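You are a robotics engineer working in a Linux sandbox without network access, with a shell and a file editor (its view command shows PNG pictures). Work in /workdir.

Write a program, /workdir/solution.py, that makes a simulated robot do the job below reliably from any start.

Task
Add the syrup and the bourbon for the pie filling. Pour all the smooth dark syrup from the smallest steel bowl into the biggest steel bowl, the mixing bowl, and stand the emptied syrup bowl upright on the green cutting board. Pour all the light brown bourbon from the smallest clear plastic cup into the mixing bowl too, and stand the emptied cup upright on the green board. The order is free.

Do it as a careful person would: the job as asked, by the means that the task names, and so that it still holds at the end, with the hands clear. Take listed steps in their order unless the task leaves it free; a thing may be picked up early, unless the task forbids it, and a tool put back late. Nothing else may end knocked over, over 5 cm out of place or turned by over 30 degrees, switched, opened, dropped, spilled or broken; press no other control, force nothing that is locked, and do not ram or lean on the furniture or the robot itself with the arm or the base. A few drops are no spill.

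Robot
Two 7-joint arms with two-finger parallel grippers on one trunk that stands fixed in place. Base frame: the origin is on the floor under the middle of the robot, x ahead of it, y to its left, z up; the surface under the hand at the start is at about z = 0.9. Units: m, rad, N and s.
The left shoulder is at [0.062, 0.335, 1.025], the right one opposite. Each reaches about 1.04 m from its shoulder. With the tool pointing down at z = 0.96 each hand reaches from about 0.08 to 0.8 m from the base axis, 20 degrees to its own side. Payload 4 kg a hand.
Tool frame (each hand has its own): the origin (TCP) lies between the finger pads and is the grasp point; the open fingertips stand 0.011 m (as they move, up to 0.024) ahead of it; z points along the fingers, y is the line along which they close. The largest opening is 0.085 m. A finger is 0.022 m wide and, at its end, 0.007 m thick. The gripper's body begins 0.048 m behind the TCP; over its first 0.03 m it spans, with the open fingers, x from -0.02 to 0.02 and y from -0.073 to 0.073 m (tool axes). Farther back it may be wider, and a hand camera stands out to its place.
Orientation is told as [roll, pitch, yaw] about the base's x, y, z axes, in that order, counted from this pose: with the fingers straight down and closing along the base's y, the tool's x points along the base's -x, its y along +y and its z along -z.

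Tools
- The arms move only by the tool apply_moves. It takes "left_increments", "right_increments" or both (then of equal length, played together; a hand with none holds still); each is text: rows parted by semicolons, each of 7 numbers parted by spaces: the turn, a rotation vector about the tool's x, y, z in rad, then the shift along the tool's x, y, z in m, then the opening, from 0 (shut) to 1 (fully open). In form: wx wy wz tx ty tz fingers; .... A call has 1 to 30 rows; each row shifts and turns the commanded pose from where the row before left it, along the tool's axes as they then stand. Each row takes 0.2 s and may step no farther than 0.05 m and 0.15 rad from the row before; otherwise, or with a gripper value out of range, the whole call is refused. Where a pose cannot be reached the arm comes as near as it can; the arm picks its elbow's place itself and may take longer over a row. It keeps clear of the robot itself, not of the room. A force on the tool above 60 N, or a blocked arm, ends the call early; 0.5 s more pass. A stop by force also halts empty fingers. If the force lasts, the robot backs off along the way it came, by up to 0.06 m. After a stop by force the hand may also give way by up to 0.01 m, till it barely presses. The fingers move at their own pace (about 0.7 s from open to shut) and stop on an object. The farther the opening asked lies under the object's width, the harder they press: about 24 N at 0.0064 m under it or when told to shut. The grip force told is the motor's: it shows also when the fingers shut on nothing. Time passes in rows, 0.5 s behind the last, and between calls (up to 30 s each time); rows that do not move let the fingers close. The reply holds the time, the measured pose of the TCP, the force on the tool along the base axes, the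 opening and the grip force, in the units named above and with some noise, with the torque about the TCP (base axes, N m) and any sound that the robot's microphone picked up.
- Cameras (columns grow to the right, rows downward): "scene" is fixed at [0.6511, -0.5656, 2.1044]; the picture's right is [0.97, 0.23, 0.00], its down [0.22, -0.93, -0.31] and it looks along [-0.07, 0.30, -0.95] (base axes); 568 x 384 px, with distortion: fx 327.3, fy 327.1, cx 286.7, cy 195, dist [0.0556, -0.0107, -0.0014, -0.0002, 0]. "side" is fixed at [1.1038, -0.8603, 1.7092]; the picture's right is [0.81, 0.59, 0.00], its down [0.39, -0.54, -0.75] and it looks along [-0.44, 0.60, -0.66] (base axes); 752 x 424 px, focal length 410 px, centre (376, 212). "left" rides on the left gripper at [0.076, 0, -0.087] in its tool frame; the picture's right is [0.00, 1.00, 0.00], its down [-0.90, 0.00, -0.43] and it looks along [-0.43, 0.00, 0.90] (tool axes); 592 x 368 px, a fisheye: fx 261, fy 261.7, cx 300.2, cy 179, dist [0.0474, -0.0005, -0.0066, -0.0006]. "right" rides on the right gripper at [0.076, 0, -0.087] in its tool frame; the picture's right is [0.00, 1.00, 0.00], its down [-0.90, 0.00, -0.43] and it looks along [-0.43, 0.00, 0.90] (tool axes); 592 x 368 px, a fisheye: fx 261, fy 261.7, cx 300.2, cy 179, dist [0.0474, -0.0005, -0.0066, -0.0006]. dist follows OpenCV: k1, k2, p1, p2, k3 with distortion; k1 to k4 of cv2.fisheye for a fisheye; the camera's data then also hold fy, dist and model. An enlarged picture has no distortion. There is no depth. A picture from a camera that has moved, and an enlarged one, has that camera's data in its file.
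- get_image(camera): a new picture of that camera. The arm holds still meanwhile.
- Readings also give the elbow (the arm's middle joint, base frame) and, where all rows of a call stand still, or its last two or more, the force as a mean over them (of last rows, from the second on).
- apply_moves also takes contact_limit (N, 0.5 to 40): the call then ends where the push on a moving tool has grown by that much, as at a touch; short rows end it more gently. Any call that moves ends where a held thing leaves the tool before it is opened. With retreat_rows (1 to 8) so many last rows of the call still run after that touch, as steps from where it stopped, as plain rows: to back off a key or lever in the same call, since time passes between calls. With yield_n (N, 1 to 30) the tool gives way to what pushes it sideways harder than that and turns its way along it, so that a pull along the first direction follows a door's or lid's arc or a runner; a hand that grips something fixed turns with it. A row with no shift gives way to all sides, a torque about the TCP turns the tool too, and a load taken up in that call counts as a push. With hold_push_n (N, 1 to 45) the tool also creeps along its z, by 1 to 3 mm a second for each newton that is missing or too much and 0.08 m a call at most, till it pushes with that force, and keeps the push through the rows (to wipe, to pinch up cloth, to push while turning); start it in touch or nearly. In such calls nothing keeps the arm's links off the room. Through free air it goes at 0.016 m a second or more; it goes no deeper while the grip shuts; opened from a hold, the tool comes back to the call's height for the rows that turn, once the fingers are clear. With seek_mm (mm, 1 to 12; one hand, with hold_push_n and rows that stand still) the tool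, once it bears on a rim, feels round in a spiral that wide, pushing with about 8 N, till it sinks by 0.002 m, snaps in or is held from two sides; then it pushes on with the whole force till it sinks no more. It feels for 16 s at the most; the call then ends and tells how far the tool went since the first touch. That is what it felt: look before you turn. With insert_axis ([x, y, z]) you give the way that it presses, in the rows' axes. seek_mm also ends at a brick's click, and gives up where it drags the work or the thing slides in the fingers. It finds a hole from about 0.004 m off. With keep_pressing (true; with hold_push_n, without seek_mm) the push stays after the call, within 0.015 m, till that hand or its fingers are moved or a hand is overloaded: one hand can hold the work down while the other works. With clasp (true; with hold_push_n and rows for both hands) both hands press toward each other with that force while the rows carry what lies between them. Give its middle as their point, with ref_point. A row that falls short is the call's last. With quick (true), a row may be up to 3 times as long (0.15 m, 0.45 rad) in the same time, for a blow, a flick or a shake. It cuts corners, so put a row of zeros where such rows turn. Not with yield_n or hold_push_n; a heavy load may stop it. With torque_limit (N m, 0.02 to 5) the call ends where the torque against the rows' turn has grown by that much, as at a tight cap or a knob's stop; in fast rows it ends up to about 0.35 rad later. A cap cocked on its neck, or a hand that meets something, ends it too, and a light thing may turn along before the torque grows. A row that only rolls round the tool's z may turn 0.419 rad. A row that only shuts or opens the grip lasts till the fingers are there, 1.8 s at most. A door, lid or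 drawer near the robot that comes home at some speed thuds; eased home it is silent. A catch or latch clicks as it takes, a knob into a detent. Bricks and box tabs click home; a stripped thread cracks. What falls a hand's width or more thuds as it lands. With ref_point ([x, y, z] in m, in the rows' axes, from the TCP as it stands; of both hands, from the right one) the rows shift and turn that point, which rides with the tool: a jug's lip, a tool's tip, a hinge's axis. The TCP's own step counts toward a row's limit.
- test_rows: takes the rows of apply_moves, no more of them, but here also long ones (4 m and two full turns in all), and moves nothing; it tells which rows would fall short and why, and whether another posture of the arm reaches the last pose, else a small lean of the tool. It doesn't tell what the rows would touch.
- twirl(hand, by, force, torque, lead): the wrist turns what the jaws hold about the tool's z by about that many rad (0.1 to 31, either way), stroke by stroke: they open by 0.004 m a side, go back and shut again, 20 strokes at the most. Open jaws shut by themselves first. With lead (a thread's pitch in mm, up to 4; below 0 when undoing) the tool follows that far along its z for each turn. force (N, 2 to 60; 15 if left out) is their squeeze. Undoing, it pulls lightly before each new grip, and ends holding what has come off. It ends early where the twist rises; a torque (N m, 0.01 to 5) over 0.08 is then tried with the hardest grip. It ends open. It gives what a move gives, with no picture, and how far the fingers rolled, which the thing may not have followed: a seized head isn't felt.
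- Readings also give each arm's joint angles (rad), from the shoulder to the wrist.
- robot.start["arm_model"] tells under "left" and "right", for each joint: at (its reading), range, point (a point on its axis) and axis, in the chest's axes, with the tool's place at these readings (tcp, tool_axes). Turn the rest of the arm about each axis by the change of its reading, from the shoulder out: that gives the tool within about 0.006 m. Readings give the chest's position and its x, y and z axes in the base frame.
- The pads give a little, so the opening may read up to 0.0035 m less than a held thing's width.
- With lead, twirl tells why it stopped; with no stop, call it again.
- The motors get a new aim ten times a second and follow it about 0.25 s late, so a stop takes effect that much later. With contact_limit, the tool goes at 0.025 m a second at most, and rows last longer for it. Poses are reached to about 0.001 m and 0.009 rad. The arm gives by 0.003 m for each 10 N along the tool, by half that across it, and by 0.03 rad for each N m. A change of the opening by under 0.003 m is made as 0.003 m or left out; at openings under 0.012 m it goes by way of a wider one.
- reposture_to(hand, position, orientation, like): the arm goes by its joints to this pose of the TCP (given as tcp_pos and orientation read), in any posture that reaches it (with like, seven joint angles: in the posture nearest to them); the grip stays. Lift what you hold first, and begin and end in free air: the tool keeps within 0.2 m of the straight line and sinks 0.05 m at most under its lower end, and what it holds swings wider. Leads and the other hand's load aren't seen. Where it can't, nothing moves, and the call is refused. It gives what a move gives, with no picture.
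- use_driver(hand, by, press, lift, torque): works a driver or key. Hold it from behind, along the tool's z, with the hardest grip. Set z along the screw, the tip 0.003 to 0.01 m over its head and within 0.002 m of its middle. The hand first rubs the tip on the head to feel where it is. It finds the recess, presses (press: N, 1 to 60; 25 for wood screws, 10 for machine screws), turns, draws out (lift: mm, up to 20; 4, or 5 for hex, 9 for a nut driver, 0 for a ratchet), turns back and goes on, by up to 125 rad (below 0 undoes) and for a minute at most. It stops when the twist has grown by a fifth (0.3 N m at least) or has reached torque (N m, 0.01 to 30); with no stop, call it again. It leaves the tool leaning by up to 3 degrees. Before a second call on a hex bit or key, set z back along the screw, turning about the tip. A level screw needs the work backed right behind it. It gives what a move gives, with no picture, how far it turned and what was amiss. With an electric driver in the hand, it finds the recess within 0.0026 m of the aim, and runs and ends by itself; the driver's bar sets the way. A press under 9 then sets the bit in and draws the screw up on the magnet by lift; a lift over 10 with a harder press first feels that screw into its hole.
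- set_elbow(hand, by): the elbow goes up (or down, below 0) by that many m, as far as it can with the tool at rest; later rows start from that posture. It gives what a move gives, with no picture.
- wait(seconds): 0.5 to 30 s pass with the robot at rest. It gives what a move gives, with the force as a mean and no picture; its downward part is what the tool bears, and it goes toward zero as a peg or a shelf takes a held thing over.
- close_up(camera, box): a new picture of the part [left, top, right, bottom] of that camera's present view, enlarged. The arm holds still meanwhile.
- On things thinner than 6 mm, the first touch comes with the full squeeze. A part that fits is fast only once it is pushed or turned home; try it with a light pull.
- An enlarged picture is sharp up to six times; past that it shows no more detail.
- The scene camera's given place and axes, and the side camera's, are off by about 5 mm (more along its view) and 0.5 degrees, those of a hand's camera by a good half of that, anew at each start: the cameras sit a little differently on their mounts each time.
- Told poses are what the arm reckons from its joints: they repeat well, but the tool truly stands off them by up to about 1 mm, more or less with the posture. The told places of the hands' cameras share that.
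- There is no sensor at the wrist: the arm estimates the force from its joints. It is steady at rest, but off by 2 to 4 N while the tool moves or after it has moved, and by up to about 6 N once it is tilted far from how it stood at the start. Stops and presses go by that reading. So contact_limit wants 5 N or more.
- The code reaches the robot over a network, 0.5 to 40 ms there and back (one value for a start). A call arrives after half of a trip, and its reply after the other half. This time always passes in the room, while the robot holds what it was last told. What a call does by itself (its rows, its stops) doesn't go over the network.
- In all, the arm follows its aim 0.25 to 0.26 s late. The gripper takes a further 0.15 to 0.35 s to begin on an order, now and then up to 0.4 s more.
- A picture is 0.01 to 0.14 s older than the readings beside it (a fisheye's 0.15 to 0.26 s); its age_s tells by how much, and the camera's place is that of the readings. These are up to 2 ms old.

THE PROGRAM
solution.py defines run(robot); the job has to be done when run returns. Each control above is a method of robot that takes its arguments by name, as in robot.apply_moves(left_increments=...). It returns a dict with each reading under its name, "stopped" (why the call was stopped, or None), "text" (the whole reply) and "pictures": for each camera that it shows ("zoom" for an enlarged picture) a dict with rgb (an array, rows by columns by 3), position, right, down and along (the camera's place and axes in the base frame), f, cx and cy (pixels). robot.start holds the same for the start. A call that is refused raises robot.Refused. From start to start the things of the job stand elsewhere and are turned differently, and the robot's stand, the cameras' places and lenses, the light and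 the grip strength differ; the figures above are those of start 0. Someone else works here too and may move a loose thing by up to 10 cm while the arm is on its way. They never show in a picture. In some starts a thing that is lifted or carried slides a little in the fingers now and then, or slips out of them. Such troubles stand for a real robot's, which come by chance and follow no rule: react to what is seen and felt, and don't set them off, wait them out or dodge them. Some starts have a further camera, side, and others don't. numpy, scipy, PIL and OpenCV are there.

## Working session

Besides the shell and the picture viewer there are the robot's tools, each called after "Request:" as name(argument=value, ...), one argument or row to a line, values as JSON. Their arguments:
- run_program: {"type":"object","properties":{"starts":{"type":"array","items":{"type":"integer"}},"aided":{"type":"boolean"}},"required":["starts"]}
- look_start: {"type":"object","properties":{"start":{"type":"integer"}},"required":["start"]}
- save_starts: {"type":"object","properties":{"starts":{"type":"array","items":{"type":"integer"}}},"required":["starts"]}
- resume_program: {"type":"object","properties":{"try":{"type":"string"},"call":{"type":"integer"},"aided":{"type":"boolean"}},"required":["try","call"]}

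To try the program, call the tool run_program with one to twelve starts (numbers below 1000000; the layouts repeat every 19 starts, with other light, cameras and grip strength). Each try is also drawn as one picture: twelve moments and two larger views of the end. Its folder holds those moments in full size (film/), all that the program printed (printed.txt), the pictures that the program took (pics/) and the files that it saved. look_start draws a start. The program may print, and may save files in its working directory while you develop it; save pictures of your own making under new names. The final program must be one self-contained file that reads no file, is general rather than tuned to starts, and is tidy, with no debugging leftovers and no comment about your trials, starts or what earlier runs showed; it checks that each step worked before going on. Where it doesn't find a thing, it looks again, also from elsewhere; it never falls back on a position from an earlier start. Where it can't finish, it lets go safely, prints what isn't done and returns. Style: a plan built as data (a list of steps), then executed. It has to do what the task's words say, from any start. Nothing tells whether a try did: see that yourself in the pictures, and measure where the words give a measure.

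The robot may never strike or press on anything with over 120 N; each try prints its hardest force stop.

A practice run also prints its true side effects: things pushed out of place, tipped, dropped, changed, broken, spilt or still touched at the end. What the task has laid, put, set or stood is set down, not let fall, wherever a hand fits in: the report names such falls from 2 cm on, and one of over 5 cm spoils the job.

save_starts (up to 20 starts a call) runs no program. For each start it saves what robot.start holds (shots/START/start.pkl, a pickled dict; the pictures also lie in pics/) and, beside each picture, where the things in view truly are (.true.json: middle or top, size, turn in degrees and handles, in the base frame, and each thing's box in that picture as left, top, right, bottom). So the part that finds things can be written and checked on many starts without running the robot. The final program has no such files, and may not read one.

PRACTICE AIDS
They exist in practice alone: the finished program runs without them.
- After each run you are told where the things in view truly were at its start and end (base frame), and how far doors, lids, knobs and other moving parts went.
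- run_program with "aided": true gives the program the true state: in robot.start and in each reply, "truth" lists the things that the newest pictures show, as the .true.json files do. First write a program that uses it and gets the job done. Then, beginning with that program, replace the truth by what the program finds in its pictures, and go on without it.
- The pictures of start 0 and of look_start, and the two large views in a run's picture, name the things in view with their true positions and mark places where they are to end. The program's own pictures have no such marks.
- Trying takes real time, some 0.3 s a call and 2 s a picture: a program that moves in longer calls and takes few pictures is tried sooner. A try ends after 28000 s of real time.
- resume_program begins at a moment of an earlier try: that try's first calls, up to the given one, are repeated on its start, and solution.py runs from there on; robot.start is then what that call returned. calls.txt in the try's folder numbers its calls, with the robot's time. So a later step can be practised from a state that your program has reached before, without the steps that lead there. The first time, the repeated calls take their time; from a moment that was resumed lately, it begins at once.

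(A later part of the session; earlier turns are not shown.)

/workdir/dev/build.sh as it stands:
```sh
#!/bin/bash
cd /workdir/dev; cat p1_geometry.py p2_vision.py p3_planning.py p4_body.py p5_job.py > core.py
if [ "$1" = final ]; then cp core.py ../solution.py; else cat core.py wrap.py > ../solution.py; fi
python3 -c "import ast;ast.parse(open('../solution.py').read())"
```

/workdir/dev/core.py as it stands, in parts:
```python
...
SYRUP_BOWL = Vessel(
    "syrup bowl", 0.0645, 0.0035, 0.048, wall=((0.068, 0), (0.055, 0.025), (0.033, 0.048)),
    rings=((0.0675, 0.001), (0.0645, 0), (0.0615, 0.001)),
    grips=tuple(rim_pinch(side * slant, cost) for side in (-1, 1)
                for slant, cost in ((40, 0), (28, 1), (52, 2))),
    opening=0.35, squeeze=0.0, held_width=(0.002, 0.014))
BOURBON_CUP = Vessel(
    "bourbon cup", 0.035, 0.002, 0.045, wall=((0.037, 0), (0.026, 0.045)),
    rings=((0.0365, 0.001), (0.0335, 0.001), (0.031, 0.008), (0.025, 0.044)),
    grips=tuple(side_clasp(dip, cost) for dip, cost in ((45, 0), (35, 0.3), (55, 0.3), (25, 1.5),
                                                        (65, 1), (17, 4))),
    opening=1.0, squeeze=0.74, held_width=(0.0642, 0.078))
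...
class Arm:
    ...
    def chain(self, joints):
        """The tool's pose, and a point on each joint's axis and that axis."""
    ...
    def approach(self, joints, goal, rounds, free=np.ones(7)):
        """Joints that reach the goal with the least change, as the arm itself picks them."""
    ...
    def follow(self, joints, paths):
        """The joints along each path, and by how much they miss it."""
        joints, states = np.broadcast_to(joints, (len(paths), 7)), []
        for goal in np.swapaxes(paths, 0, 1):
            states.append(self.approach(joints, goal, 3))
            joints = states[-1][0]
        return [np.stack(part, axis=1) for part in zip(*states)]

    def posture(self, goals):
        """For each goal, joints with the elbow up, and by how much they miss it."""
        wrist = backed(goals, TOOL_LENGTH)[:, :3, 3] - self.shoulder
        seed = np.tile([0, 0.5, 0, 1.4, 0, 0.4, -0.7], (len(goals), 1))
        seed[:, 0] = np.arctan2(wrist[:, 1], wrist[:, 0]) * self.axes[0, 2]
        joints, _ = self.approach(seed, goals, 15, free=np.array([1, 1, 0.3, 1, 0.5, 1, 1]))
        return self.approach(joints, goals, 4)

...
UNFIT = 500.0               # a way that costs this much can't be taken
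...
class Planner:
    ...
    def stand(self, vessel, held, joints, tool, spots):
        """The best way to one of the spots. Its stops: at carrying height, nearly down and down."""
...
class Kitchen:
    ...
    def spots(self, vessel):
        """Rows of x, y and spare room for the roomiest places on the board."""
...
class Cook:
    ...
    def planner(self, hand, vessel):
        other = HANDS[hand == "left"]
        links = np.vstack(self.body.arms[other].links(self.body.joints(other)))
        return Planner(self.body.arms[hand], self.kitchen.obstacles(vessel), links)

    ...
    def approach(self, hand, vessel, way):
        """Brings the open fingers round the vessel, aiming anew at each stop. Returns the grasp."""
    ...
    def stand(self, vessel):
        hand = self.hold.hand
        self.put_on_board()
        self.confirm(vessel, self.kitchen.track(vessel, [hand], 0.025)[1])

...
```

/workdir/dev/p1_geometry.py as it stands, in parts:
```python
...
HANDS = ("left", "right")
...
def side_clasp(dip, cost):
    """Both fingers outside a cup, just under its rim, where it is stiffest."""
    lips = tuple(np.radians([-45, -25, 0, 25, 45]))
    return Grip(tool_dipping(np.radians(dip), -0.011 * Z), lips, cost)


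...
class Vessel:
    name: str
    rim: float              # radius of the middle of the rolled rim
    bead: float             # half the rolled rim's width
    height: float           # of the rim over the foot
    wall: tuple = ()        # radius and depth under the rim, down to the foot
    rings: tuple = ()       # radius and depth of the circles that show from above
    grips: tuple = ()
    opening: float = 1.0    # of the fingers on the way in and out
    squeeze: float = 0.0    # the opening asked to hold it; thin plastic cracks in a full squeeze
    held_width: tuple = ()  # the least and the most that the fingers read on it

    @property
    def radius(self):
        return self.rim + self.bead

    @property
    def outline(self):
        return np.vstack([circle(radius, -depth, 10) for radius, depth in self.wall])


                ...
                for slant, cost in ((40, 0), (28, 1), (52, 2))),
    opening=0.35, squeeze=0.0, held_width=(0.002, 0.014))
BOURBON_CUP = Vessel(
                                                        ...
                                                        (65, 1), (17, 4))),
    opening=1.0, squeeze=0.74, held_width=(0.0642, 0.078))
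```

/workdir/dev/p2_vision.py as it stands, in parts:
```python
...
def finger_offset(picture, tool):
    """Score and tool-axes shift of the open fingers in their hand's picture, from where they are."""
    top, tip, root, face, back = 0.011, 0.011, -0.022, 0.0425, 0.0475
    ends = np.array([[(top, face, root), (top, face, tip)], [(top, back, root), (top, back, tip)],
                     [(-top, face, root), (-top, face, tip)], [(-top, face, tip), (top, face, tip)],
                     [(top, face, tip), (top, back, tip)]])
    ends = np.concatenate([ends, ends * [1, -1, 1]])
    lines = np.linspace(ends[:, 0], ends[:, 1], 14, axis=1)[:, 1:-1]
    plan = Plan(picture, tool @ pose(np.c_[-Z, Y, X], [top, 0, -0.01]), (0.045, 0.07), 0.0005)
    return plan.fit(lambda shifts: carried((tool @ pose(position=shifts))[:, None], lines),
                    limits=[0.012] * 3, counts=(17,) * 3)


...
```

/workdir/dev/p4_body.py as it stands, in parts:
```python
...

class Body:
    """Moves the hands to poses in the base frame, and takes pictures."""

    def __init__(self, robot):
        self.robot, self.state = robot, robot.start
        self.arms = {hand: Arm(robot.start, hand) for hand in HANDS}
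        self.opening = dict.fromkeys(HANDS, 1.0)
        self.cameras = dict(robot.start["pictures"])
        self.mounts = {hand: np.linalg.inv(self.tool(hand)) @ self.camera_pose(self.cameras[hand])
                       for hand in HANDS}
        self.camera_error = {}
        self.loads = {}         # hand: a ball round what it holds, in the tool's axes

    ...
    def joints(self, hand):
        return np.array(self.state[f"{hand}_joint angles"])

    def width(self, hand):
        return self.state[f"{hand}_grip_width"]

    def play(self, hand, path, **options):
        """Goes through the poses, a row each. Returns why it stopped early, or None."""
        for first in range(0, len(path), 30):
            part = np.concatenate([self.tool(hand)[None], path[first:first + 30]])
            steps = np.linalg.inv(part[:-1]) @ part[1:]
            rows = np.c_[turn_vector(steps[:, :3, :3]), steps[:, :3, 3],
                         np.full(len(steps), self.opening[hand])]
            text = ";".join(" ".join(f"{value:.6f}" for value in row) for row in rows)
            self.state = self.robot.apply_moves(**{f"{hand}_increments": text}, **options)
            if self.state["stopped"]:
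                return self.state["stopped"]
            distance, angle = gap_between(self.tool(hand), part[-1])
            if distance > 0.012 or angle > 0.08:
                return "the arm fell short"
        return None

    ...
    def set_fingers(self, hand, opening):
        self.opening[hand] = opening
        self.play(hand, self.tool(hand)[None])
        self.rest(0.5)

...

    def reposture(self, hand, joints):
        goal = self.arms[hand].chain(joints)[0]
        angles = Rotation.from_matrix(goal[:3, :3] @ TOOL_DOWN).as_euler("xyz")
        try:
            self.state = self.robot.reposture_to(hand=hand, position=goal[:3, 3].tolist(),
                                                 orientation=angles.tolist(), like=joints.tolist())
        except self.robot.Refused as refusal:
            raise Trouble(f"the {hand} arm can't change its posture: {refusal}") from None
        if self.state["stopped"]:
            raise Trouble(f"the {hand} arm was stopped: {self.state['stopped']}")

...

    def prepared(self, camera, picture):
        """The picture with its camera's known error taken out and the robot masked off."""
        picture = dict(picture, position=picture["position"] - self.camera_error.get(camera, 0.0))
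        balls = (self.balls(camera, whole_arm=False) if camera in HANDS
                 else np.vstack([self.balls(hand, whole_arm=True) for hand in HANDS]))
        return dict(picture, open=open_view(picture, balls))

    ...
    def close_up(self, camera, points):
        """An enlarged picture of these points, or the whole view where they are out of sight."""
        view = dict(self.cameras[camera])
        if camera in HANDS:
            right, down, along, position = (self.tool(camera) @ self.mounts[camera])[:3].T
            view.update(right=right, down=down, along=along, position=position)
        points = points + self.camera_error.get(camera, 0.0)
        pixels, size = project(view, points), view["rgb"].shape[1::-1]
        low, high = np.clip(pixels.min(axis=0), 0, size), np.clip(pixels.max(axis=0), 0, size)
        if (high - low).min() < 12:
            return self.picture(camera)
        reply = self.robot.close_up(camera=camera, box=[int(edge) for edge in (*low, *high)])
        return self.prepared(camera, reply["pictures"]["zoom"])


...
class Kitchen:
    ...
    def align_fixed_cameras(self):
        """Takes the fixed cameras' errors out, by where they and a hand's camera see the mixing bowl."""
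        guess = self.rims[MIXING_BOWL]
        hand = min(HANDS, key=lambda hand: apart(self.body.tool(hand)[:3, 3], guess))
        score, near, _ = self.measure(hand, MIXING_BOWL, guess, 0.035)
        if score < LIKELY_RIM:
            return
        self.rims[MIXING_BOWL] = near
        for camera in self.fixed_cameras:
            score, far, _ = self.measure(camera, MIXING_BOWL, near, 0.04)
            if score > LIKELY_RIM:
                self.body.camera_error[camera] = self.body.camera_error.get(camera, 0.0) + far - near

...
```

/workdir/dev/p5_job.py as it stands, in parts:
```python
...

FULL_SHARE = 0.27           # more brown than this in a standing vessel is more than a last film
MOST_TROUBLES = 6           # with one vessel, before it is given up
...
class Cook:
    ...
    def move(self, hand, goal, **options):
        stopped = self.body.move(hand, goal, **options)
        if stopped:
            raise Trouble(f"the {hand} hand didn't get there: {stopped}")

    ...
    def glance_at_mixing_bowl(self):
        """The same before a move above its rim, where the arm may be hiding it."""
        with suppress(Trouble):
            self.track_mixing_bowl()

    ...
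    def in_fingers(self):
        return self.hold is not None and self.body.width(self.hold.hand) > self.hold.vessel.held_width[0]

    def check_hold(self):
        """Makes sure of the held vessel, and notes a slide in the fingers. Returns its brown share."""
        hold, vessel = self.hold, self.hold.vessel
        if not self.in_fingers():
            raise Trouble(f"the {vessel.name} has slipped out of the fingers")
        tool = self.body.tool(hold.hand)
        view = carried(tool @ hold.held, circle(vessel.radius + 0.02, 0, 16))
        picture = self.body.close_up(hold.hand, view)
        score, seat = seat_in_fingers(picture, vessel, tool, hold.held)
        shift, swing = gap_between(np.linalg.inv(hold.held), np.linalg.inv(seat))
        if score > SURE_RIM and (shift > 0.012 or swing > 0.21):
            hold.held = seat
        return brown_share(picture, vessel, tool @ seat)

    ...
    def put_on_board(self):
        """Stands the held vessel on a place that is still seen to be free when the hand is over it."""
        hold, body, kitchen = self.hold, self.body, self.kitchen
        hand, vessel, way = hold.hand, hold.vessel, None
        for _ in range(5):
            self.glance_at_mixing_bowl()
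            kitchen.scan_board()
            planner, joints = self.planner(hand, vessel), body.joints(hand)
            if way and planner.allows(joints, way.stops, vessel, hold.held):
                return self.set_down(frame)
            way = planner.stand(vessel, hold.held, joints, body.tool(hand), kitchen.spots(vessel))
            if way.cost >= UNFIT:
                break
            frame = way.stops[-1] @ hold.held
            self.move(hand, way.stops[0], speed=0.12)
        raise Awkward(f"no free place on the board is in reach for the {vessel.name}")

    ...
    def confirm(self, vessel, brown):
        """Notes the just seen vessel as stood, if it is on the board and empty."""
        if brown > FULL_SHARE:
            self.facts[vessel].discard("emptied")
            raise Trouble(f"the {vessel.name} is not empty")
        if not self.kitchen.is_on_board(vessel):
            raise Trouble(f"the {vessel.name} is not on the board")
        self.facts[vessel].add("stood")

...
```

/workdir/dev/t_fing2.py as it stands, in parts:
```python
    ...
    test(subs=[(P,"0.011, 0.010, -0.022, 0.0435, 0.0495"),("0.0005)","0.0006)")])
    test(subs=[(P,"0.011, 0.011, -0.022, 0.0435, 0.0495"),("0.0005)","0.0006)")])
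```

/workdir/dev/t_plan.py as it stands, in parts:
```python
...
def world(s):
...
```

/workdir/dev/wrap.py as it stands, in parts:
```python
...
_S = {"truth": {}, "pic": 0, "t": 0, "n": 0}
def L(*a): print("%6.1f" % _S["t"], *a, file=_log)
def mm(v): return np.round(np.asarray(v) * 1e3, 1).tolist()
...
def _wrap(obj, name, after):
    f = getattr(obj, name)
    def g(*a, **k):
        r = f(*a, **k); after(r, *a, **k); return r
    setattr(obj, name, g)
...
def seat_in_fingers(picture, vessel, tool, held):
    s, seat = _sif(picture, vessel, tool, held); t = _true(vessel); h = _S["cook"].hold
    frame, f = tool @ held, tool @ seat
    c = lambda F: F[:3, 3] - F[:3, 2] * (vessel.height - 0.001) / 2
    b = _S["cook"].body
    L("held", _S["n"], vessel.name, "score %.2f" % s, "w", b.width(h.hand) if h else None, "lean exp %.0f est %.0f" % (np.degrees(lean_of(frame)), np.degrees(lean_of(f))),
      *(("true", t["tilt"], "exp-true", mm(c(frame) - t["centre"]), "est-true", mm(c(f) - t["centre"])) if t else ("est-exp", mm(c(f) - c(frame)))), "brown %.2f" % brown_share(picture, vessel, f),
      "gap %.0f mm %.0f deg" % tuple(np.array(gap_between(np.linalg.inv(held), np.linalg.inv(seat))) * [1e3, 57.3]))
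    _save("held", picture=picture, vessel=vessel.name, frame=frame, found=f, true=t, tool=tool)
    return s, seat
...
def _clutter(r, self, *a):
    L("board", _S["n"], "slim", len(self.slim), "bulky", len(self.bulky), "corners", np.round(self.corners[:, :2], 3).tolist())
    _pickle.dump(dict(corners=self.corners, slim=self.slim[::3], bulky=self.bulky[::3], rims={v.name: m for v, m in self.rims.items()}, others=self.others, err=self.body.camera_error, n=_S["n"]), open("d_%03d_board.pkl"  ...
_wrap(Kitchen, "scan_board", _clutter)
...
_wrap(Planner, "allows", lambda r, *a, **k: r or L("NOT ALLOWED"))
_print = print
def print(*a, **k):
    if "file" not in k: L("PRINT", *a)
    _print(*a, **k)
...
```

```bash
cd /workdir/dev; cat > t_elb.py <<'E'
from t_plan import *
def elbow_up(arm,q):
    q=np.array(q,float); goal=arm.chain(q)[0][None]; best=q; z=arm.chain(q)[1][3,2]
    for i in range(80):
        tool,p,a=arm.chain(q); J=np.concatenate([np.cross(a,tool[:3,3]-p),a],1).T
        n=np.linalg.svd(J)[2][-1]; dz=(np.cross(a[:3],p[3]-p[:3])[:,2]*n[:3]).sum()
        q2,m=arm.approach((q+0.08*np.sign(dz)*n)[None],goal,3); q2=q2[0]; z2=arm.chain(q2)[1][3,2]
        if z2<=z or m[0]>1e-3: break
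        q,z=q2,z2
    return q,z
for s,q,gi in ((29,[1.74,0.58,1.37,1.83,0.43,0.81,-1.44],1),(30,[1.9,0.63,1.58,2.14,0.77,0.52,-1.74],3)):
    c,T=world(s); k=c.kitchen; v=BOURBON_CUP; arm=c.body.arms['right']
    k.rims[SYRUP_BOWL]=np.r_[0.285,-0.376 if s==29 else -.422,.962]
    P=c.planner('right',v); held=np.linalg.inv(v.grips[gi].tool); q=np.array(q); tool=arm.chain(q)[0]
    print(s,'elbow',arm.chain(q)[1][3].round(3),'wrist',arm.chain(q)[1][5].round(3),'tool',tool[:3,3].round(3),tool[:3,2].round(2))
    w=P.stand(v,held,q,tool,k.spots(v)); print(' stand',w.cost,w.last_joints.round(2),w.stops[-1][:3,3].round(3))
    q2,z=elbow_up(arm,q); print(' up',q2.round(2),z)
    w=P.stand(v,held,q2,tool,k.spots(v)); print(' stand',w.cost,w.last_joints.round(2),w.stops[-1][:3,3].round(3),w.stops[-1][:3,2].round(2))
    q3=arm.posture(tool[None])[0][0]; print(' posture',q3.round(2))
    print(k.spots(v).round(3)[:24].tolist())
E
python3 t_elb.py
```

```text
29 elbow [ 0.031 -0.096  1.373] wrist [ 0.321 -0.034  1.269] tool [ 0.52  -0.192  1.092] [ 0.64 -0.51 -0.57]
 stand 1.1147259664282834 [ 2.59  0.59  1.63  1.68  0.36  1.63 -1.69] [ 0.304 -0.196  0.948]
 up [ 0.88  0.29  0.05  1.8   1.04  1.23 -1.98] 1.4270803181302827
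 stand 5.902234622182084 [ 1.43  0.06 -0.36  1.83  0.72  1.93 -2.3 ] [ 0.304 -0.196  0.948] [ 0.71 -0.41 -0.57]
 posture [ 1.47  0.36  0.84  1.82  0.82  1.01 -1.79]
[[0.304, -0.196, 0.044], [0.3, -0.232, 0.04], [0.412, -0.44, 0.037], [0.32, -0.18, 0.032], [0.636, -0.432, 0.031], [0.288, -0.18, 0.03], [0.316, -0.216, 0.029], [0.436, -0.44, 0.029], [0.288, -0.212, 0.028], [0.316, -0.248, 0.027], [0.392, -0.452, 0.027], [0.284, -0.248, 0.024], [0.612, -0.436, 0.024], [0.404, -0.416, 0.022], [0.46, -0.444, 0.021], [0.648, -0.412, 0.02], [0.424, -0.46, 0.019], [0.576, -0.444, 0.019], [0.656, -0.656, 0.019], [0.656, -0.632, 0.018], [0.292, -0.596, 0.018], [0.34, -0.168, 0.018], [0.484, -0.444, 0.017], [0.332, -0.2, 0.016]]
30 elbow [-0.011 -0.087  1.361] wrist [ 0.271 -0.092  1.222] tool [ 0.502 -0.254  1.093] [ 0.74 -0.52 -0.41]
 stand 1.4457003492171439 [ 2.34  0.68  1.55  1.73  0.42  1.7  -1.78] [ 0.3   -0.276  0.948]
 up [ 0.89  0.21  0.06  2.11  1.32  1.19 -2.26] 1.4361034573201137
 stand 757.5498845066006 [ 1.25  0.42  0.03  1.5   0.63  2.04 -2.47] [ 0.3   -0.276  0.948] [ 0.2  -0.88 -0.42]
 posture [ 1.71  0.32  1.1   2.14  1.18  0.88 -2.13]
[[0.304, -0.248, 0.044], [0.3, -0.276, 0.04], [0.412, -0.492, 0.039], [0.32, -0.232, 0.033], [0.288, -0.232, 0.03], [0.636, -0.48, 0.029], [0.316, -0.292, 0.027], [0.388, -0.504, 0.027], [0.436, -0.492, 0.027], [0.32, -0.264, 0.025], [0.284, -0.292, 0.024], [0.284, -0.26, 0.024], [0.404, -0.468, 0.024], [0.608, -0.488, 0.023], [0.46, -0.492, 0.021], [0.648, -0.46, 0.02], [0.424, -0.512, 0.019], [0.584, -0.492, 0.019], [0.656, -0.708, 0.019], [0.656, -0.684, 0.019], [0.34, -0.216, 0.019], [0.292, -0.648, 0.018], [0.364, -0.512, 0.017], [0.484, -0.492, 0.016]]
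```

```bash
cd /workdir/dev; python3 - <<'E'
import re
def sub(f,a,b,n=1):
    s=open(f).read(); assert s.count(a)>=1,(f,a); open(f,'w').write(s.replace(a,b) if n==0 else s.replace(a,b,n))
# 1 finger calibration
sub('p2_vision.py','0.011, 0.011, -0.022, 0.0425, 0.0475','0.011, 0.011, -0.022, 0.0435, 0.0495')
sub('p2_vision.py','(0.045, 0.07), 0.0005)','(0.045, 0.07), 0.0006)')
sub('p4_body.py','''        self.camera_error = {}
''','''        self.errors = defaultdict(lambda: np.zeros(3))      # of the cameras' told places
        for hand in HANDS:
            picture = dict(self.cameras[hand], open=np.ones(self.cameras[hand]["rgb"].shape[:2], np.uint8))
            score, shift = finger_offset(picture, self.tool(hand))
            if score > SURE_FINGERS:
                self.errors[hand] = shift
''')
sub('p4_body.py','''class Body:''','''SURE_FINGERS = 0.4          # the least score of the fingers' outline in their own hand's picture


class Body:''')
sub('p4_body.py','''    def prepared(self, camera, picture):''','''    def camera_error(self, camera):
        """In the base frame; that of a hand's camera turns with the hand."""
        return self.tool(camera)[:3, :3] @ self.errors[camera] if camera in HANDS else self.errors[camera]

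    def prepared(self, camera, picture):''')
sub('p4_body.py','self.camera_error.get(camera, 0.0))','self.camera_error(camera))')
sub('p4_body.py','points + self.camera_error.get(camera, 0.0)','points + self.camera_error(camera)')
sub('p4_body.py','self.body.camera_error[camera] = self.body.camera_error.get(camera, 0.0) + far - near','self.body.errors[camera] += far - near')
sub('wrap.py','err=self.body.camera_error','err=dict(self.body.errors)')
# 2
sub('p5_job.py','FULL_SHARE = 0.27 ','FULL_SHARE = 0.42 ')
# 3
sub('p4_body.py','''    def play(self''','''    def squeeze(self, hand):
        """The force on what is between the fingers."""
        return self.state[f"{hand}_grip_force"] if self.width(hand) > 0.002 else 0.0

    def play(self''')
sub('p5_job.py','self.body.width(self.hold.hand) > self.hold.vessel.held_width[0]','self.body.squeeze(self.hold.hand) > 1.5')
sub('p1_geometry.py','np.radians(dip), -0.011 * Z), lips, cost)','np.radians(dip), [0.004, 0, -0.011]), lips, cost)')
E
grep -n "fingers" ../runs/01[89]_*/log.txt | grep " 0.0 w" | cut -c1-110 | head -30; grep -h "held.*syrup" ../runs/01[89]_*/log.txt | awk '{print $9}' | sort | uniq -c | head -8; grep -h "brown" ../runs/01[89]_*/log.txt | grep "measure.*bourbon" | awk '$10>0.55{print $4,$NF}' | sort | uniq -c | awk '{printf "%s:%s(%s) ",$2,$3,$1}'
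```

```text
../runs/018_start13/log.txt:18:  46.6 fingers 30 left 0.0 w 0.0052 force 37.6 tcp [0.8337, 0.1195, 0.9528] [('
../runs/018_start13/log.txt:35:  90.1 fingers 57 left 0.0 w 0.0061 force 38.9 tcp [0.7992, 0.0867, 0.9505] [('
../runs/018_start14/log.txt:18:  42.5 fingers 30 left 0.0 w 0.0052 force 28.1 tcp [0.844, 0.1584, 0.9525] [('s
../runs/018_start15/log.txt:18:  44.8 fingers 30 left 0.0 w 0.0048 force 37.7 tcp [0.7988, 0.2359, 0.9529] [('
../runs/018_start16/log.txt:18:  46.9 fingers 30 left 0.0 w 0.0053 force 30.7 tcp [0.7825, 0.2632, 0.9532] [('
../runs/018_start3/log.txt:17:  45.8 fingers 29 left 0.0 w 0.0057 force 25.6 tcp [0.7066, 0.3232, 0.951] [('sy
../runs/018_start7/log.txt:21:  44.7 fingers 35 left 0.0 w 0.0053 force 34.8 tcp [0.896, 0.1875, 0.9516] [('sy
../runs/019_start19/log.txt:18:  47.1 fingers 30 left 0.0 w 0.0053 force 24.7 tcp [0.741, 0.1948, 0.9529] [('s
../runs/019_start20/log.txt:18:  44.6 fingers 32 left 0.0 w 0.0056 force 28.1 tcp [0.8531, 0.1519, 0.9533] [('
../runs/019_start21/log.txt:20:  47.6 fingers 33 left 0.0 w 0.0055 force 24.0 tcp [0.7119, 0.2996, 0.9513] [('
../runs/019_start23/log.txt:18:  54.8 fingers 33 left 0.0 w 0.0055 force 32.9 tcp [0.7286, 0.099, 0.953] [('sy
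../runs/019_start25/log.txt:18:  43.3 fingers 32 left 0.0 w 0.0056 force 20.6 tcp [0.7829, 0.2846, 0.9533] [('
../runs/019_start27/log.txt:18:  45.4 fingers 31 left 0.0 w 0.0048 force 21.3 tcp [0.7679, 0.1584, 0.9525] [('
../runs/019_start29/log.txt:18:  44.6 fingers 31 left 0.0 w 0.0058 force 29.9 tcp [0.7213, 0.2418, 0.9527] [('
../runs/019_start30/log.txt:18:  51.4 fingers 31 left 0.0 w 0.0056 force 36.4 tcp [0.7211, 0.2043, 0.9521] [('
../runs/019_start31/log.txt:18:  47.7 fingers 30 left 0.0 w 0.0051 force 22.1 tcp [0.7877, 0.2365, 0.9519] [('
../runs/019_start32/log.txt:17:  48.6 fingers 31 left 0.0 w 0.0053 force 26.1 tcp [0.8323, 0.126, 0.9523] [('s
../runs/019_start34/log.txt:18:  46.0 fingers 30 left 0.0 w 0.0056 force 36.2 tcp [0.7963, 0.2392, 0.9527] [('
../runs/019_start36/log.txt:21:  46.8 fingers 34 left 0.0 w 0.0058 force 34.6 tcp [0.7964, 0.1774, 0.9517] [('
      2 0.0029
      1 0.003
      8 0.0032
      1 0.004
      2 0.0043
      5 0.0047
     12 0.0048
      1 0.0049
left:0.00(4) left:0.40(2) left:0.41(1) left:0.44(1) left:0.49(1) left:0.50(2) left:0.51(1) left:0.59(2) left:0.61(1) left:0.62(1) right:0.00(12) right:0.30(1) right:0.35(1) right:0.41(1) right:0.42(4) right:0.44(4) right:0.45(2) right:0.46(1) right:0.47(2) right:0.48(2) right:0.49(3) right:0.50(1) right:0.52(2) right:0.53(1) right:0.54(2) right:0.55(2) right:0.56(1) right:0.57(2) right:0.58(1) right:0.59(2) right:0.60(2) right:0.61(1) right:0.62(1) right:0.63(2) right:0.64(1) scene:0.00(18) scene:0.01(3) scene:0.27(2) scene:0.54(2) scene:0.55(1) scene:0.56(1) scene:0.57(2) scene:0.58(1) scene:0.59(1) scene:0.62(1) scene:0.63(2) scene:0.64(1) scene:0.65(2) scene:0.68(2) scene:0.69(4) scene:0.70(3) scene:0.71(3) scene:0.72(3) scene:0.73(4) 
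```

```bash
cd /workdir/dev; python3 - <<'E'
def sub(f,a,b,n=1):
    s=open(f).read(); assert s.count(a)>=1,(f,a); open(f,'w').write(s.replace(a,b) if n==0 else s.replace(a,b,n))
sub('p1_geometry.py','[0.004, 0, -0.011]','[0.003, 0, -0.011]')
sub('p1_geometry.py','''    held_width: tuple = ()  # the least and the most that the fingers read on it
''','''    held_width: tuple = ()  # the least and the most that the fingers read on it
    film: float = 0.0       # the most of its mouth that shows brown once it is emptied
''')
sub('p1_geometry.py','held_width=(0.002, 0.014))','held_width=(0.002, 0.014), film=0.42)')
sub('p1_geometry.py','held_width=(0.0642, 0.078))','held_width=(0.0642, 0.078), film=0.2)')
sub('p5_job.py','''FULL_SHARE = 0.42           # more brown than this in a standing vessel is more than a last film
''','''LEAST_SQUEEZE = 6.0         # a hold that has grown looser than this is tightened
''')
sub('p5_job.py','brown > FULL_SHARE','brown > vessel.film')
sub('p5_job.py','''        tool = self.body.tool(hold.hand)
        view = carried''','''        if self.body.squeeze(hold.hand) < LEAST_SQUEEZE:
            self.body.set_fingers(hold.hand, max(self.body.opening[hold.hand] - 0.036, 0))
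        tool = self.body.tool(hold.hand)
        view = carried''')
sub('p4_body.py','''    def reposture(self''','''    def raise_elbow(self, hand, by):
        self.state = self.robot.set_elbow(hand=hand, by=by)

    def reposture(self''')
sub('p5_job.py','''        for _ in range(5):
            self.glance_at_mixing_bowl()''','''        for _ in range(6):
            self.glance_at_mixing_bowl()''')
sub('p5_job.py','''            if way.cost >= UNFIT:
                break
            frame = way.stops[-1] @ hold.held
            self.move(hand, way.stops[0], speed=0.12)
''','''            if way.cost < UNFIT:
                frame = way.stops[-1] @ hold.held
                self.move(hand, way.stops[0], speed=0.12)
            else:
                way = None
                body.raise_elbow(hand, 0.03)
''')
s=open('wrap.py').read()
s=s.replace('_print = print\n','''_play = Body.play
def _play2(self, hand, path, **o):
    q0 = self.joints(hand); r = _play(self, hand, path, **o)
    if len(path) > 3:
        pred = self.arms[hand].follow(q0, path[None])[0][0, -1]; q = self.joints(hand)
        if np.abs(q - pred).max() > 0.12: L("drift", _S["n"], hand, np.round(q0, 2).tolist(), "->", np.round(q, 2).tolist(), "pred", np.round(pred, 2).tolist())
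        _S.setdefault("plays", []).append((hand, q0, path, q, r)); _pickle.dump(_S["plays"], open("plays.pkl", "wb"))
    return r
Body.play = _play2
_wrap(Body, "raise_elbow", lambda r, self, hand, by: L("elbow", hand, by, np.round(self.joints(hand), 2).tolist(), self.state[hand + "_elbow"]))
_wrap(Body, "__init__", lambda r, self, robot: L("hand camera errors", {k: mm(v) for k, v in self.errors.items()}, "cameras", list(self.cameras)))
_print = print
''')
s=s.replace('''"w", b.width(h.hand) if h else None,''','''"w", (b.width(h.hand), b.squeeze(h.hand)) if h else None,''')
open('wrap.py','w').write(s)
E
./build.sh; python3 t_plan.py 29 30
```

```text
29 l0 pick 0.2 pour 3.0 stand 0.4 at [-0.18 -0.16] room 33 (3s) | r1 pick 2.0 pour 3.2 stand 1.2 at [-0.22  0.05] room 44 (2s)
30 l0 pick 0.2 pour 2.9 stand 0.3 at [-0.19 -0.17] room 36 (5s) | r3 pick 2.3 pour 3.2 stand 2.8 at [-0.23  0.02] room 40 (2s)
```

Request:
run_program(
  starts=[29,30,22,24,26,28,33,35,37,41],
  aided=true,
)

```text
start 29: the program ran to its end; ended at 205 s after 115 calls; force stops 0; side effects: none; picture: runs/021_start29/film.png
truly, at the start (base frame, m): syrup bowl middle [0.756, 0.299, 0.924], turned 135.0 degrees; mixing bowl middle [0.525, -0.248, 0.969], turned 90.0 degrees; green cutting board top [0.467, -0.414, 0.914], turned 90.0 degrees; portion cup middle [0.957, -0.044, 0.923], turned -10.0 degrees; chocolate chip bowl middle [0.438, 0.354, 0.929], turned 90.0 degrees; pecan bowl middle [0.52, 0.195, 0.926], turned 90.0 degrees; side towel middle [0.275, 0.301, 0.919], its own corners [[0.189, 0.183, 0.932], [0.227, 0.198, 0.925], [0.308, 0.196, 0.932], [0.302, 0.191, 0.927]], 15% lying open; butter cup middle [0.663, 0.063, 0.938], turned 90.0 degrees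; egg bowl middle [0.408, -0.03, 0.929], turned 90.0 degrees; egg yolk middle [0.396, -0.05, 0.909]; sugar cup middle [0.56, 0.002, 0.938], turned 90.0 degrees; egg yolk middle [0.432, -0.03, 0.909]; egg yolk middle [0.397, -0.009, 0.909]
truly, at the end (base frame, m): syrup bowl middle [0.334, -0.413, 0.939], turned 35.0 degrees; mixing bowl middle [0.525, -0.248, 0.969], turned 90.0 degrees; green cutting board top [0.467, -0.414, 0.914], turned 90.0 degrees; portion cup middle [0.305, -0.2, 0.938], turned -72.0 degrees; balloon whisk middle [0.479, -0.533, 0.942], turned -2.0 degrees; rubber spatula middle [0.472, -0.649, 0.92], turned 2.0 degrees; pastry shell middle [0.517, -0.937, 0.927], turned 90.0 degrees; tart dish middle [0.517, -0.937, 0.922], turned 90.0 degrees
The job is done.

start 30: the program ran to its end; ended at 218 s after 116 calls; force stops 0; side effects: none; picture: runs/021_start30/film.png
truly, at the start (base frame, m): syrup bowl middle [0.738, 0.265, 0.924], turned -73.0 degrees; mixing bowl middle [0.525, -0.298, 0.969], turned 90.0 degrees; green cutting board top [0.467, -0.464, 0.914], turned 90.0 degrees; portion cup middle [0.939, -0.098, 0.923], turned -48.0 degrees; chocolate chip bowl middle [0.438, 0.304, 0.929], turned 90.0 degrees; side towel middle [0.275, 0.251, 0.919], its own corners [[0.189, 0.133, 0.932], [0.227, 0.148, 0.925], [0.308, 0.146, 0.932], [0.302, 0.141, 0.927]], 15% lying open; pecan bowl middle [0.52, 0.145, 0.926], turned 90.0 degrees; egg bowl middle [0.408, -0.08, 0.929], turned 90.0 degrees; egg yolk middle [0.396, -0.1, 0.909]; egg yolk middle [0.397, -0.059, 0.909]; egg yolk middle [0.432, -0.08, 0.909]
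truly, at the end (base frame, m): syrup bowl middle [0.332, -0.47, 0.939], turned 171.0 degrees; mixing bowl middle [0.525, -0.298, 0.969], turned 90.0 degrees; green cutting board top [0.467, -0.464, 0.914], turned 90.0 degrees; portion cup middle [0.287, -0.258, 0.938], turned -121.0 degrees; balloon whisk middle [0.479, -0.583, 0.942], turned -2.0 degrees; rubber spatula middle [0.472, -0.699, 0.92], turned 2.0 degrees
The job is done.

start 22: the program ran to its end; ended at 313 s after 221 calls; force stops 0; side effects: none; picture: runs/021_start22/film.png
truly, at the start (base frame, m): syrup bowl middle [0.738, 0.374, 0.924], turned -17.0 degrees; mixing bowl middle [0.525, -0.248, 0.969], turned 90.0 degrees; green cutting board top [0.467, -0.414, 0.914], turned 90.0 degrees; portion cup middle [0.796, 0.032, 0.923], turned 29.0 degrees; egg bowl middle [0.408, -0.03, 0.929], turned 90.0 degrees; egg yolk middle [0.396, -0.05, 0.909]; egg yolk middle [0.397, -0.009, 0.909]; egg yolk middle [0.432, -0.03, 0.909]; pecan bowl middle [0.52, 0.195, 0.926], turned 90.0 degrees; side towel middle [0.275, 0.301, 0.919], its own corners [[0.189, 0.183, 0.932], [0.227, 0.198, 0.925], [0.308, 0.196, 0.932], [0.302, 0.192, 0.927]], 15% lying open; sugar cup middle [0.56, 0.002, 0.938], turned 90.0 degrees; chocolate chip bowl middle [0.438, 0.354, 0.929], turned 90.0 degrees
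truly, at the end (base frame, m): syrup bowl middle [0.329, -0.408, 0.939], turned -115.0 degrees; mixing bowl middle [0.525, -0.248, 0.969], turned 90.0 degrees; green cutting board top [0.467, -0.414, 0.914], turned 90.0 degrees; portion cup middle [0.289, -0.181, 0.938], turned 47.0 degrees; balloon whisk middle [0.479, -0.533, 0.942], turned -2.0 degrees; rubber spatula middle [0.472, -0.649, 0.92], turned 2.0 degrees; pastry shell middle [0.517, -0.937, 0.927], turned 90.0 degrees; tart dish middle [0.517, -0.937, 0.922], turned 90.0 degrees
Trouble in the step 'pick up the bourbon cup': the way to the bourbon cup is no longer free.
Trouble in the step 'pick up the bourbon cup': the way to the bourbon cup is no longer free.
Trouble in the step 'pick up the bourbon cup': the way to the bourbon cup is no longer free.
Trouble in the step 'pick up the bourbon cup': the way to the bourbon cup is no longer free.
Trouble in the step 'pick up the bourbon cup': the right arm can't change its posture: it found no way there; nothing moved.
The job is done.

start 24: the program ran to its end; ended at 215 s after 118 calls; force stops 0; side effects: none; picture: runs/021_start24/film.png
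truly, at the start (base frame, m): syrup bowl middle [0.846, 0.273, 0.924], turned -83.0 degrees; mixing bowl middle [0.525, -0.198, 0.969], turned 90.0 degrees; green cutting board top [0.467, -0.364, 0.914], turned 90.0 degrees; portion cup middle [0.916, -0.227, 0.923], turned -36.0 degrees; egg bowl middle [0.408, 0.02, 0.929], turned 90.0 degrees; egg yolk middle [0.397, 0.041, 0.909]; egg yolk middle [0.432, 0.02, 0.909]; egg yolk middle [0.396, 0.0, 0.909]; sugar cup middle [0.56, 0.052, 0.938], turned 90.0 degrees; pecan bowl middle [0.52, 0.245, 0.926], turned 90.0 degrees; cutting board middle [0.467, -0.364, 0.908], turned 92.0 degrees; side towel middle [0.275, 0.351, 0.919], its own corners [[0.189, 0.233, 0.932], [0.227, 0.248, 0.925], [0.308, 0.246, 0.932], [0.302, 0.241, 0.927]], 15% lying open; non-slip mat middle [0.514, -0.335, 0.901], turned 91.0 degrees; balloon whisk middle [0.479, -0.483, 0.942], turned -2.0 degrees
truly, at the end (base frame, m): syrup bowl middle [0.298, -0.324, 0.939], turned -179.0 degrees; mixing bowl middle [0.525, -0.198, 0.969], turned 90.0 degrees; green cutting board top [0.467, -0.364, 0.914], turned 90.0 degrees; portion cup middle [0.28, -0.128, 0.938], turned 54.0 degrees; rubber spatula middle [0.472, -0.599, 0.92], turned 2.0 degrees; balloon whisk middle [0.479, -0.483, 0.942], turned -2.0 degrees; pastry shell middle [0.517, -0.887, 0.927], turned 90.0 degrees; tart dish middle [0.517, -0.887, 0.922], turned 90.0 degrees; sheet pan middle [0.517, -0.905, 0.913], turned 87.0 degrees
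The job is done.

start 26: the program ran to its end; ended at 215 s after 117 calls; force stops 0; side effects: none; picture: runs/021_start26/film.png
truly, at the start (base frame, m): syrup bowl middle [0.935, 0.241, 0.924], turned 119.0 degrees; mixing bowl middle [0.525, -0.248, 0.969], turned 90.0 degrees; green cutting board top [0.467, -0.414, 0.914], turned 90.0 degrees; portion cup middle [0.783, -0.246, 0.923], turned -20.0 degrees; chocolate chip bowl middle [0.438, 0.354, 0.929], turned 90.0 degrees; side towel middle [0.275, 0.301, 0.919], its own corners [[0.189, 0.183, 0.932], [0.226, 0.198, 0.925], [0.308, 0.196, 0.932], [0.302, 0.192, 0.927]], 15% lying open; pecan bowl middle [0.52, 0.195, 0.926], turned 90.0 degrees; egg yolk middle [0.397, -0.009, 0.909]; egg bowl middle [0.408, -0.03, 0.929], turned 90.0 degrees; egg yolk middle [0.396, -0.05, 0.909]; sugar cup middle [0.56, 0.002, 0.938], turned 90.0 degrees; egg yolk middle [0.432, -0.03, 0.909]; cutting board middle [0.467, -0.414, 0.908], turned 92.0 degrees; butter cup middle [0.663, 0.063, 0.938], turned 90.0 degrees
truly, at the end (base frame, m): syrup bowl middle [0.329, -0.418, 0.939], turned 20.0 degrees; mixing bowl middle [0.525, -0.248, 0.969], turned 90.0 degrees; green cutting board top [0.467, -0.414, 0.914], turned 90.0 degrees; portion cup middle [0.299, -0.204, 0.938], turned -101.0 degrees; balloon whisk middle [0.479, -0.533, 0.942], turned -2.0 degrees; rubber spatula middle [0.472, -0.649, 0.92], turned 2.0 degrees; pastry shell middle [0.517, -0.937, 0.927], turned 90.0 degrees; tart dish middle [0.517, -0.937, 0.922], turned 90.0 degrees
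The job is done.

start 28: the program ran to its end; ended at 216 s after 117 calls; force stops 0; side effects: none; picture: runs/021_start28/film.png
truly, at the start (base frame, m): syrup bowl middle [0.717, 0.318, 0.924], turned -36.0 degrees; mixing bowl middle [0.475, -0.298, 0.969], turned 90.0 degrees; green cutting board top [0.417, -0.464, 0.914], turned 90.0 degrees; portion cup middle [0.785, -0.081, 0.923], turned 12.0 degrees; chocolate chip bowl middle [0.388, 0.304, 0.929], turned 90.0 degrees; side towel middle [0.225, 0.251, 0.919], its own corners [[0.139, 0.133, 0.932], [0.177, 0.148, 0.925], [0.258, 0.146, 0.932], [0.252, 0.141, 0.927]], 15% lying open; pecan bowl middle [0.47, 0.145, 0.926], turned 90.0 degrees; egg bowl middle [0.358, -0.08, 0.929], turned 90.0 degrees; egg yolk middle [0.346, -0.1, 0.909]; egg yolk middle [0.382, -0.08, 0.909]; egg yolk middle [0.347, -0.059, 0.909]; sugar cup middle [0.51, -0.048, 0.938], turned 90.0 degrees; butter cup middle [0.613, 0.013, 0.938], turned 90.0 degrees
truly, at the end (base frame, m): syrup bowl middle [0.237, -0.244, 0.939], turned -160.0 degrees; mixing bowl middle [0.475, -0.298, 0.969], turned 90.0 degrees; green cutting board top [0.417, -0.464, 0.914], turned 90.0 degrees; portion cup middle [0.327, -0.476, 0.938], turned 40.0 degrees; balloon whisk middle [0.429, -0.583, 0.942], turned -2.0 degrees; rubber spatula middle [0.422, -0.699, 0.92], turned 2.0 degrees; pastry shell middle [0.467, -0.987, 0.927], turned 90.0 degrees; tart dish middle [0.467, -0.987, 0.922], turned 90.0 degrees
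The job is done.

start 33: the program ran to its end; ended at 207 s after 116 calls; force stops 0; side effects: none; picture: runs/021_start33/film.png
truly, at the start (base frame, m): syrup bowl middle [0.881, 0.215, 0.924], turned 115.0 degrees; mixing bowl middle [0.475, -0.248, 0.969], turned 90.0 degrees; green cutting board top [0.417, -0.414, 0.914], turned 90.0 degrees; portion cup middle [0.853, 0.047, 0.923], turned 22.0 degrees; egg bowl middle [0.358, -0.03, 0.929], turned 90.0 degrees; egg yolk middle [0.346, -0.05, 0.909]; egg yolk middle [0.382, -0.03, 0.909]; chocolate chip bowl middle [0.388, 0.354, 0.929], turned 90.0 degrees; egg yolk middle [0.347, -0.009, 0.909]; sugar cup middle [0.51, 0.002, 0.938], turned 90.0 degrees; cutting board middle [0.417, -0.414, 0.908], turned 92.0 degrees; non-slip mat middle [0.464, -0.385, 0.901], turned 91.0 degrees; side towel middle [0.225, 0.301, 0.919], its own corners [[0.139, 0.183, 0.932], [0.176, 0.198, 0.925], [0.258, 0.196, 0.932], [0.252, 0.192, 0.927]], 15% lying open
truly, at the end (base frame, m): syrup bowl middle [0.232, -0.193, 0.939], turned -8.0 degrees; mixing bowl middle [0.475, -0.248, 0.969], turned 90.0 degrees; green cutting board top [0.417, -0.414, 0.914], turned 90.0 degrees; portion cup middle [0.243, -0.437, 0.938], turned -49.0 degrees; rubber spatula middle [0.422, -0.649, 0.92], turned 2.0 degrees; balloon whisk middle [0.429, -0.533, 0.942], turned -2.0 degrees; pastry shell middle [0.467, -0.937, 0.927], turned 90.0 degrees; tart dish middle [0.467, -0.937, 0.922], turned 90.0 degrees; sheet pan middle [0.467, -0.955, 0.913], turned 87.0 degrees
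The job is done.

start 35: the program ran to its end; ended at 200 s after 115 calls; force stops 0; side effects: none; picture: runs/021_start35/film.png
truly, at the start (base frame, m): syrup bowl middle [0.801, 0.197, 0.924], turned 47.0 degrees; mixing bowl middle [0.575, -0.298, 0.969], turned 90.0 degrees; green cutting board top [0.517, -0.464, 0.914], turned 90.0 degrees; portion cup middle [0.98, -0.231, 0.923], turned -37.0 degrees; side towel middle [0.325, 0.251, 0.919], its own corners [[0.239, 0.133, 0.932], [0.276, 0.148, 0.925], [0.358, 0.146, 0.932], [0.352, 0.142, 0.927]], 15% lying open; chocolate chip bowl middle [0.488, 0.304, 0.929], turned 90.0 degrees; pecan bowl middle [0.57, 0.145, 0.926], turned 90.0 degrees; egg bowl middle [0.458, -0.08, 0.929], turned 90.0 degrees; egg yolk middle [0.446, -0.1, 0.909]; egg yolk middle [0.447, -0.059, 0.909]; egg yolk middle [0.482, -0.08, 0.909]
truly, at the end (base frame, m): syrup bowl middle [0.35, -0.442, 0.939], turned 4.0 degrees; mixing bowl middle [0.575, -0.298, 0.969], turned 90.0 degrees; green cutting board top [0.517, -0.464, 0.914], turned 90.0 degrees; portion cup middle [0.348, -0.255, 0.938], turned -96.0 degrees; balloon whisk middle [0.529, -0.583, 0.942], turned -2.0 degrees; rubber spatula middle [0.522, -0.699, 0.92], turned 2.0 degrees
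The job is done.

start 37: the program ran to its end; ended at 215 s after 116 calls; force stops 0; side effects: none; picture: runs/021_start37/film.png
truly, at the start (base frame, m): syrup bowl middle [0.91, 0.201, 0.924], turned 87.0 degrees; mixing bowl middle [0.525, -0.248, 0.969], turned 90.0 degrees; green cutting board top [0.467, -0.414, 0.914], turned 90.0 degrees; portion cup middle [0.869, -0.336, 0.923], turned -116.0 degrees; chocolate chip bowl middle [0.438, 0.354, 0.929], turned 90.0 degrees; side towel middle [0.275, 0.301, 0.919], its own corners [[0.189, 0.183, 0.932], [0.227, 0.198, 0.925], [0.308, 0.196, 0.932], [0.302, 0.191, 0.927]], 15% lying open; pecan bowl middle [0.52, 0.195, 0.926], turned 90.0 degrees; egg yolk middle [0.397, -0.009, 0.909]; egg bowl middle [0.408, -0.03, 0.929], turned 90.0 degrees; egg yolk middle [0.396, -0.05, 0.909]; sugar cup middle [0.56, 0.002, 0.938], turned 90.0 degrees; egg yolk middle [0.432, -0.03, 0.909]; cutting board middle [0.467, -0.414, 0.908], turned 92.0 degrees; butter cup middle [0.663, 0.063, 0.938], turned 90.0 degrees
truly, at the end (base frame, m): syrup bowl middle [0.293, -0.349, 0.939], turned -23.0 degrees; mixing bowl middle [0.525, -0.248, 0.969], turned 90.0 degrees; green cutting board top [0.467, -0.414, 0.914], turned 90.0 degrees; portion cup middle [0.432, -0.449, 0.938], turned -58.0 degrees; balloon whisk middle [0.479, -0.533, 0.942], turned -2.0 degrees; rubber spatula middle [0.472, -0.649, 0.92], turned 2.0 degrees; pastry shell middle [0.517, -0.937, 0.927], turned 90.0 degrees; tart dish middle [0.517, -0.937, 0.922], turned 90.0 degrees
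The job is done.

start 41: the program ran to its end; ended at 211 s after 125 calls; force stops 0; side effects: none; picture: runs/021_start41/film.png
truly, at the start (base frame, m): syrup bowl middle [0.738, 0.374, 0.924], turned -17.0 degrees; mixing bowl middle [0.525, -0.248, 0.969], turned 90.0 degrees; green cutting board top [0.467, -0.414, 0.914], turned 90.0 degrees; portion cup middle [0.796, 0.032, 0.923], turned 29.0 degrees; egg bowl middle [0.408, -0.03, 0.929], turned 90.0 degrees; egg yolk middle [0.396, -0.05, 0.909]; egg yolk middle [0.432, -0.03, 0.909]; egg yolk middle [0.397, -0.009, 0.909]; pecan bowl middle [0.52, 0.195, 0.926], turned 90.0 degrees; side towel middle [0.275, 0.301, 0.919], its own corners [[0.189, 0.183, 0.932], [0.227, 0.198, 0.925], [0.308, 0.196, 0.932], [0.302, 0.191, 0.927]], 15% lying open; sugar cup middle [0.56, 0.002, 0.938], turned 90.0 degrees; chocolate chip bowl middle [0.438, 0.354, 0.929], turned 90.0 degrees
truly, at the end (base frame, m): syrup bowl middle [0.289, -0.196, 0.939], turned -115.0 degrees; mixing bowl middle [0.525, -0.248, 0.969], turned 90.0 degrees; green cutting board top [0.467, -0.414, 0.914], turned 90.0 degrees; portion cup middle [0.339, -0.361, 0.938], turned 20.0 degrees; balloon whisk middle [0.479, -0.533, 0.942], turned -2.0 degrees; rubber spatula middle [0.472, -0.649, 0.92], turned 1.0 degrees; pastry shell middle [0.517, -0.937, 0.927], turned 90.0 degrees; tart dish middle [0.517, -0.937, 0.922], turned 90.0 degrees
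Trouble in the step 'pick up the bourbon cup': the right arm can't change its posture: it found no way there; nothing moved.
The job is done.
```

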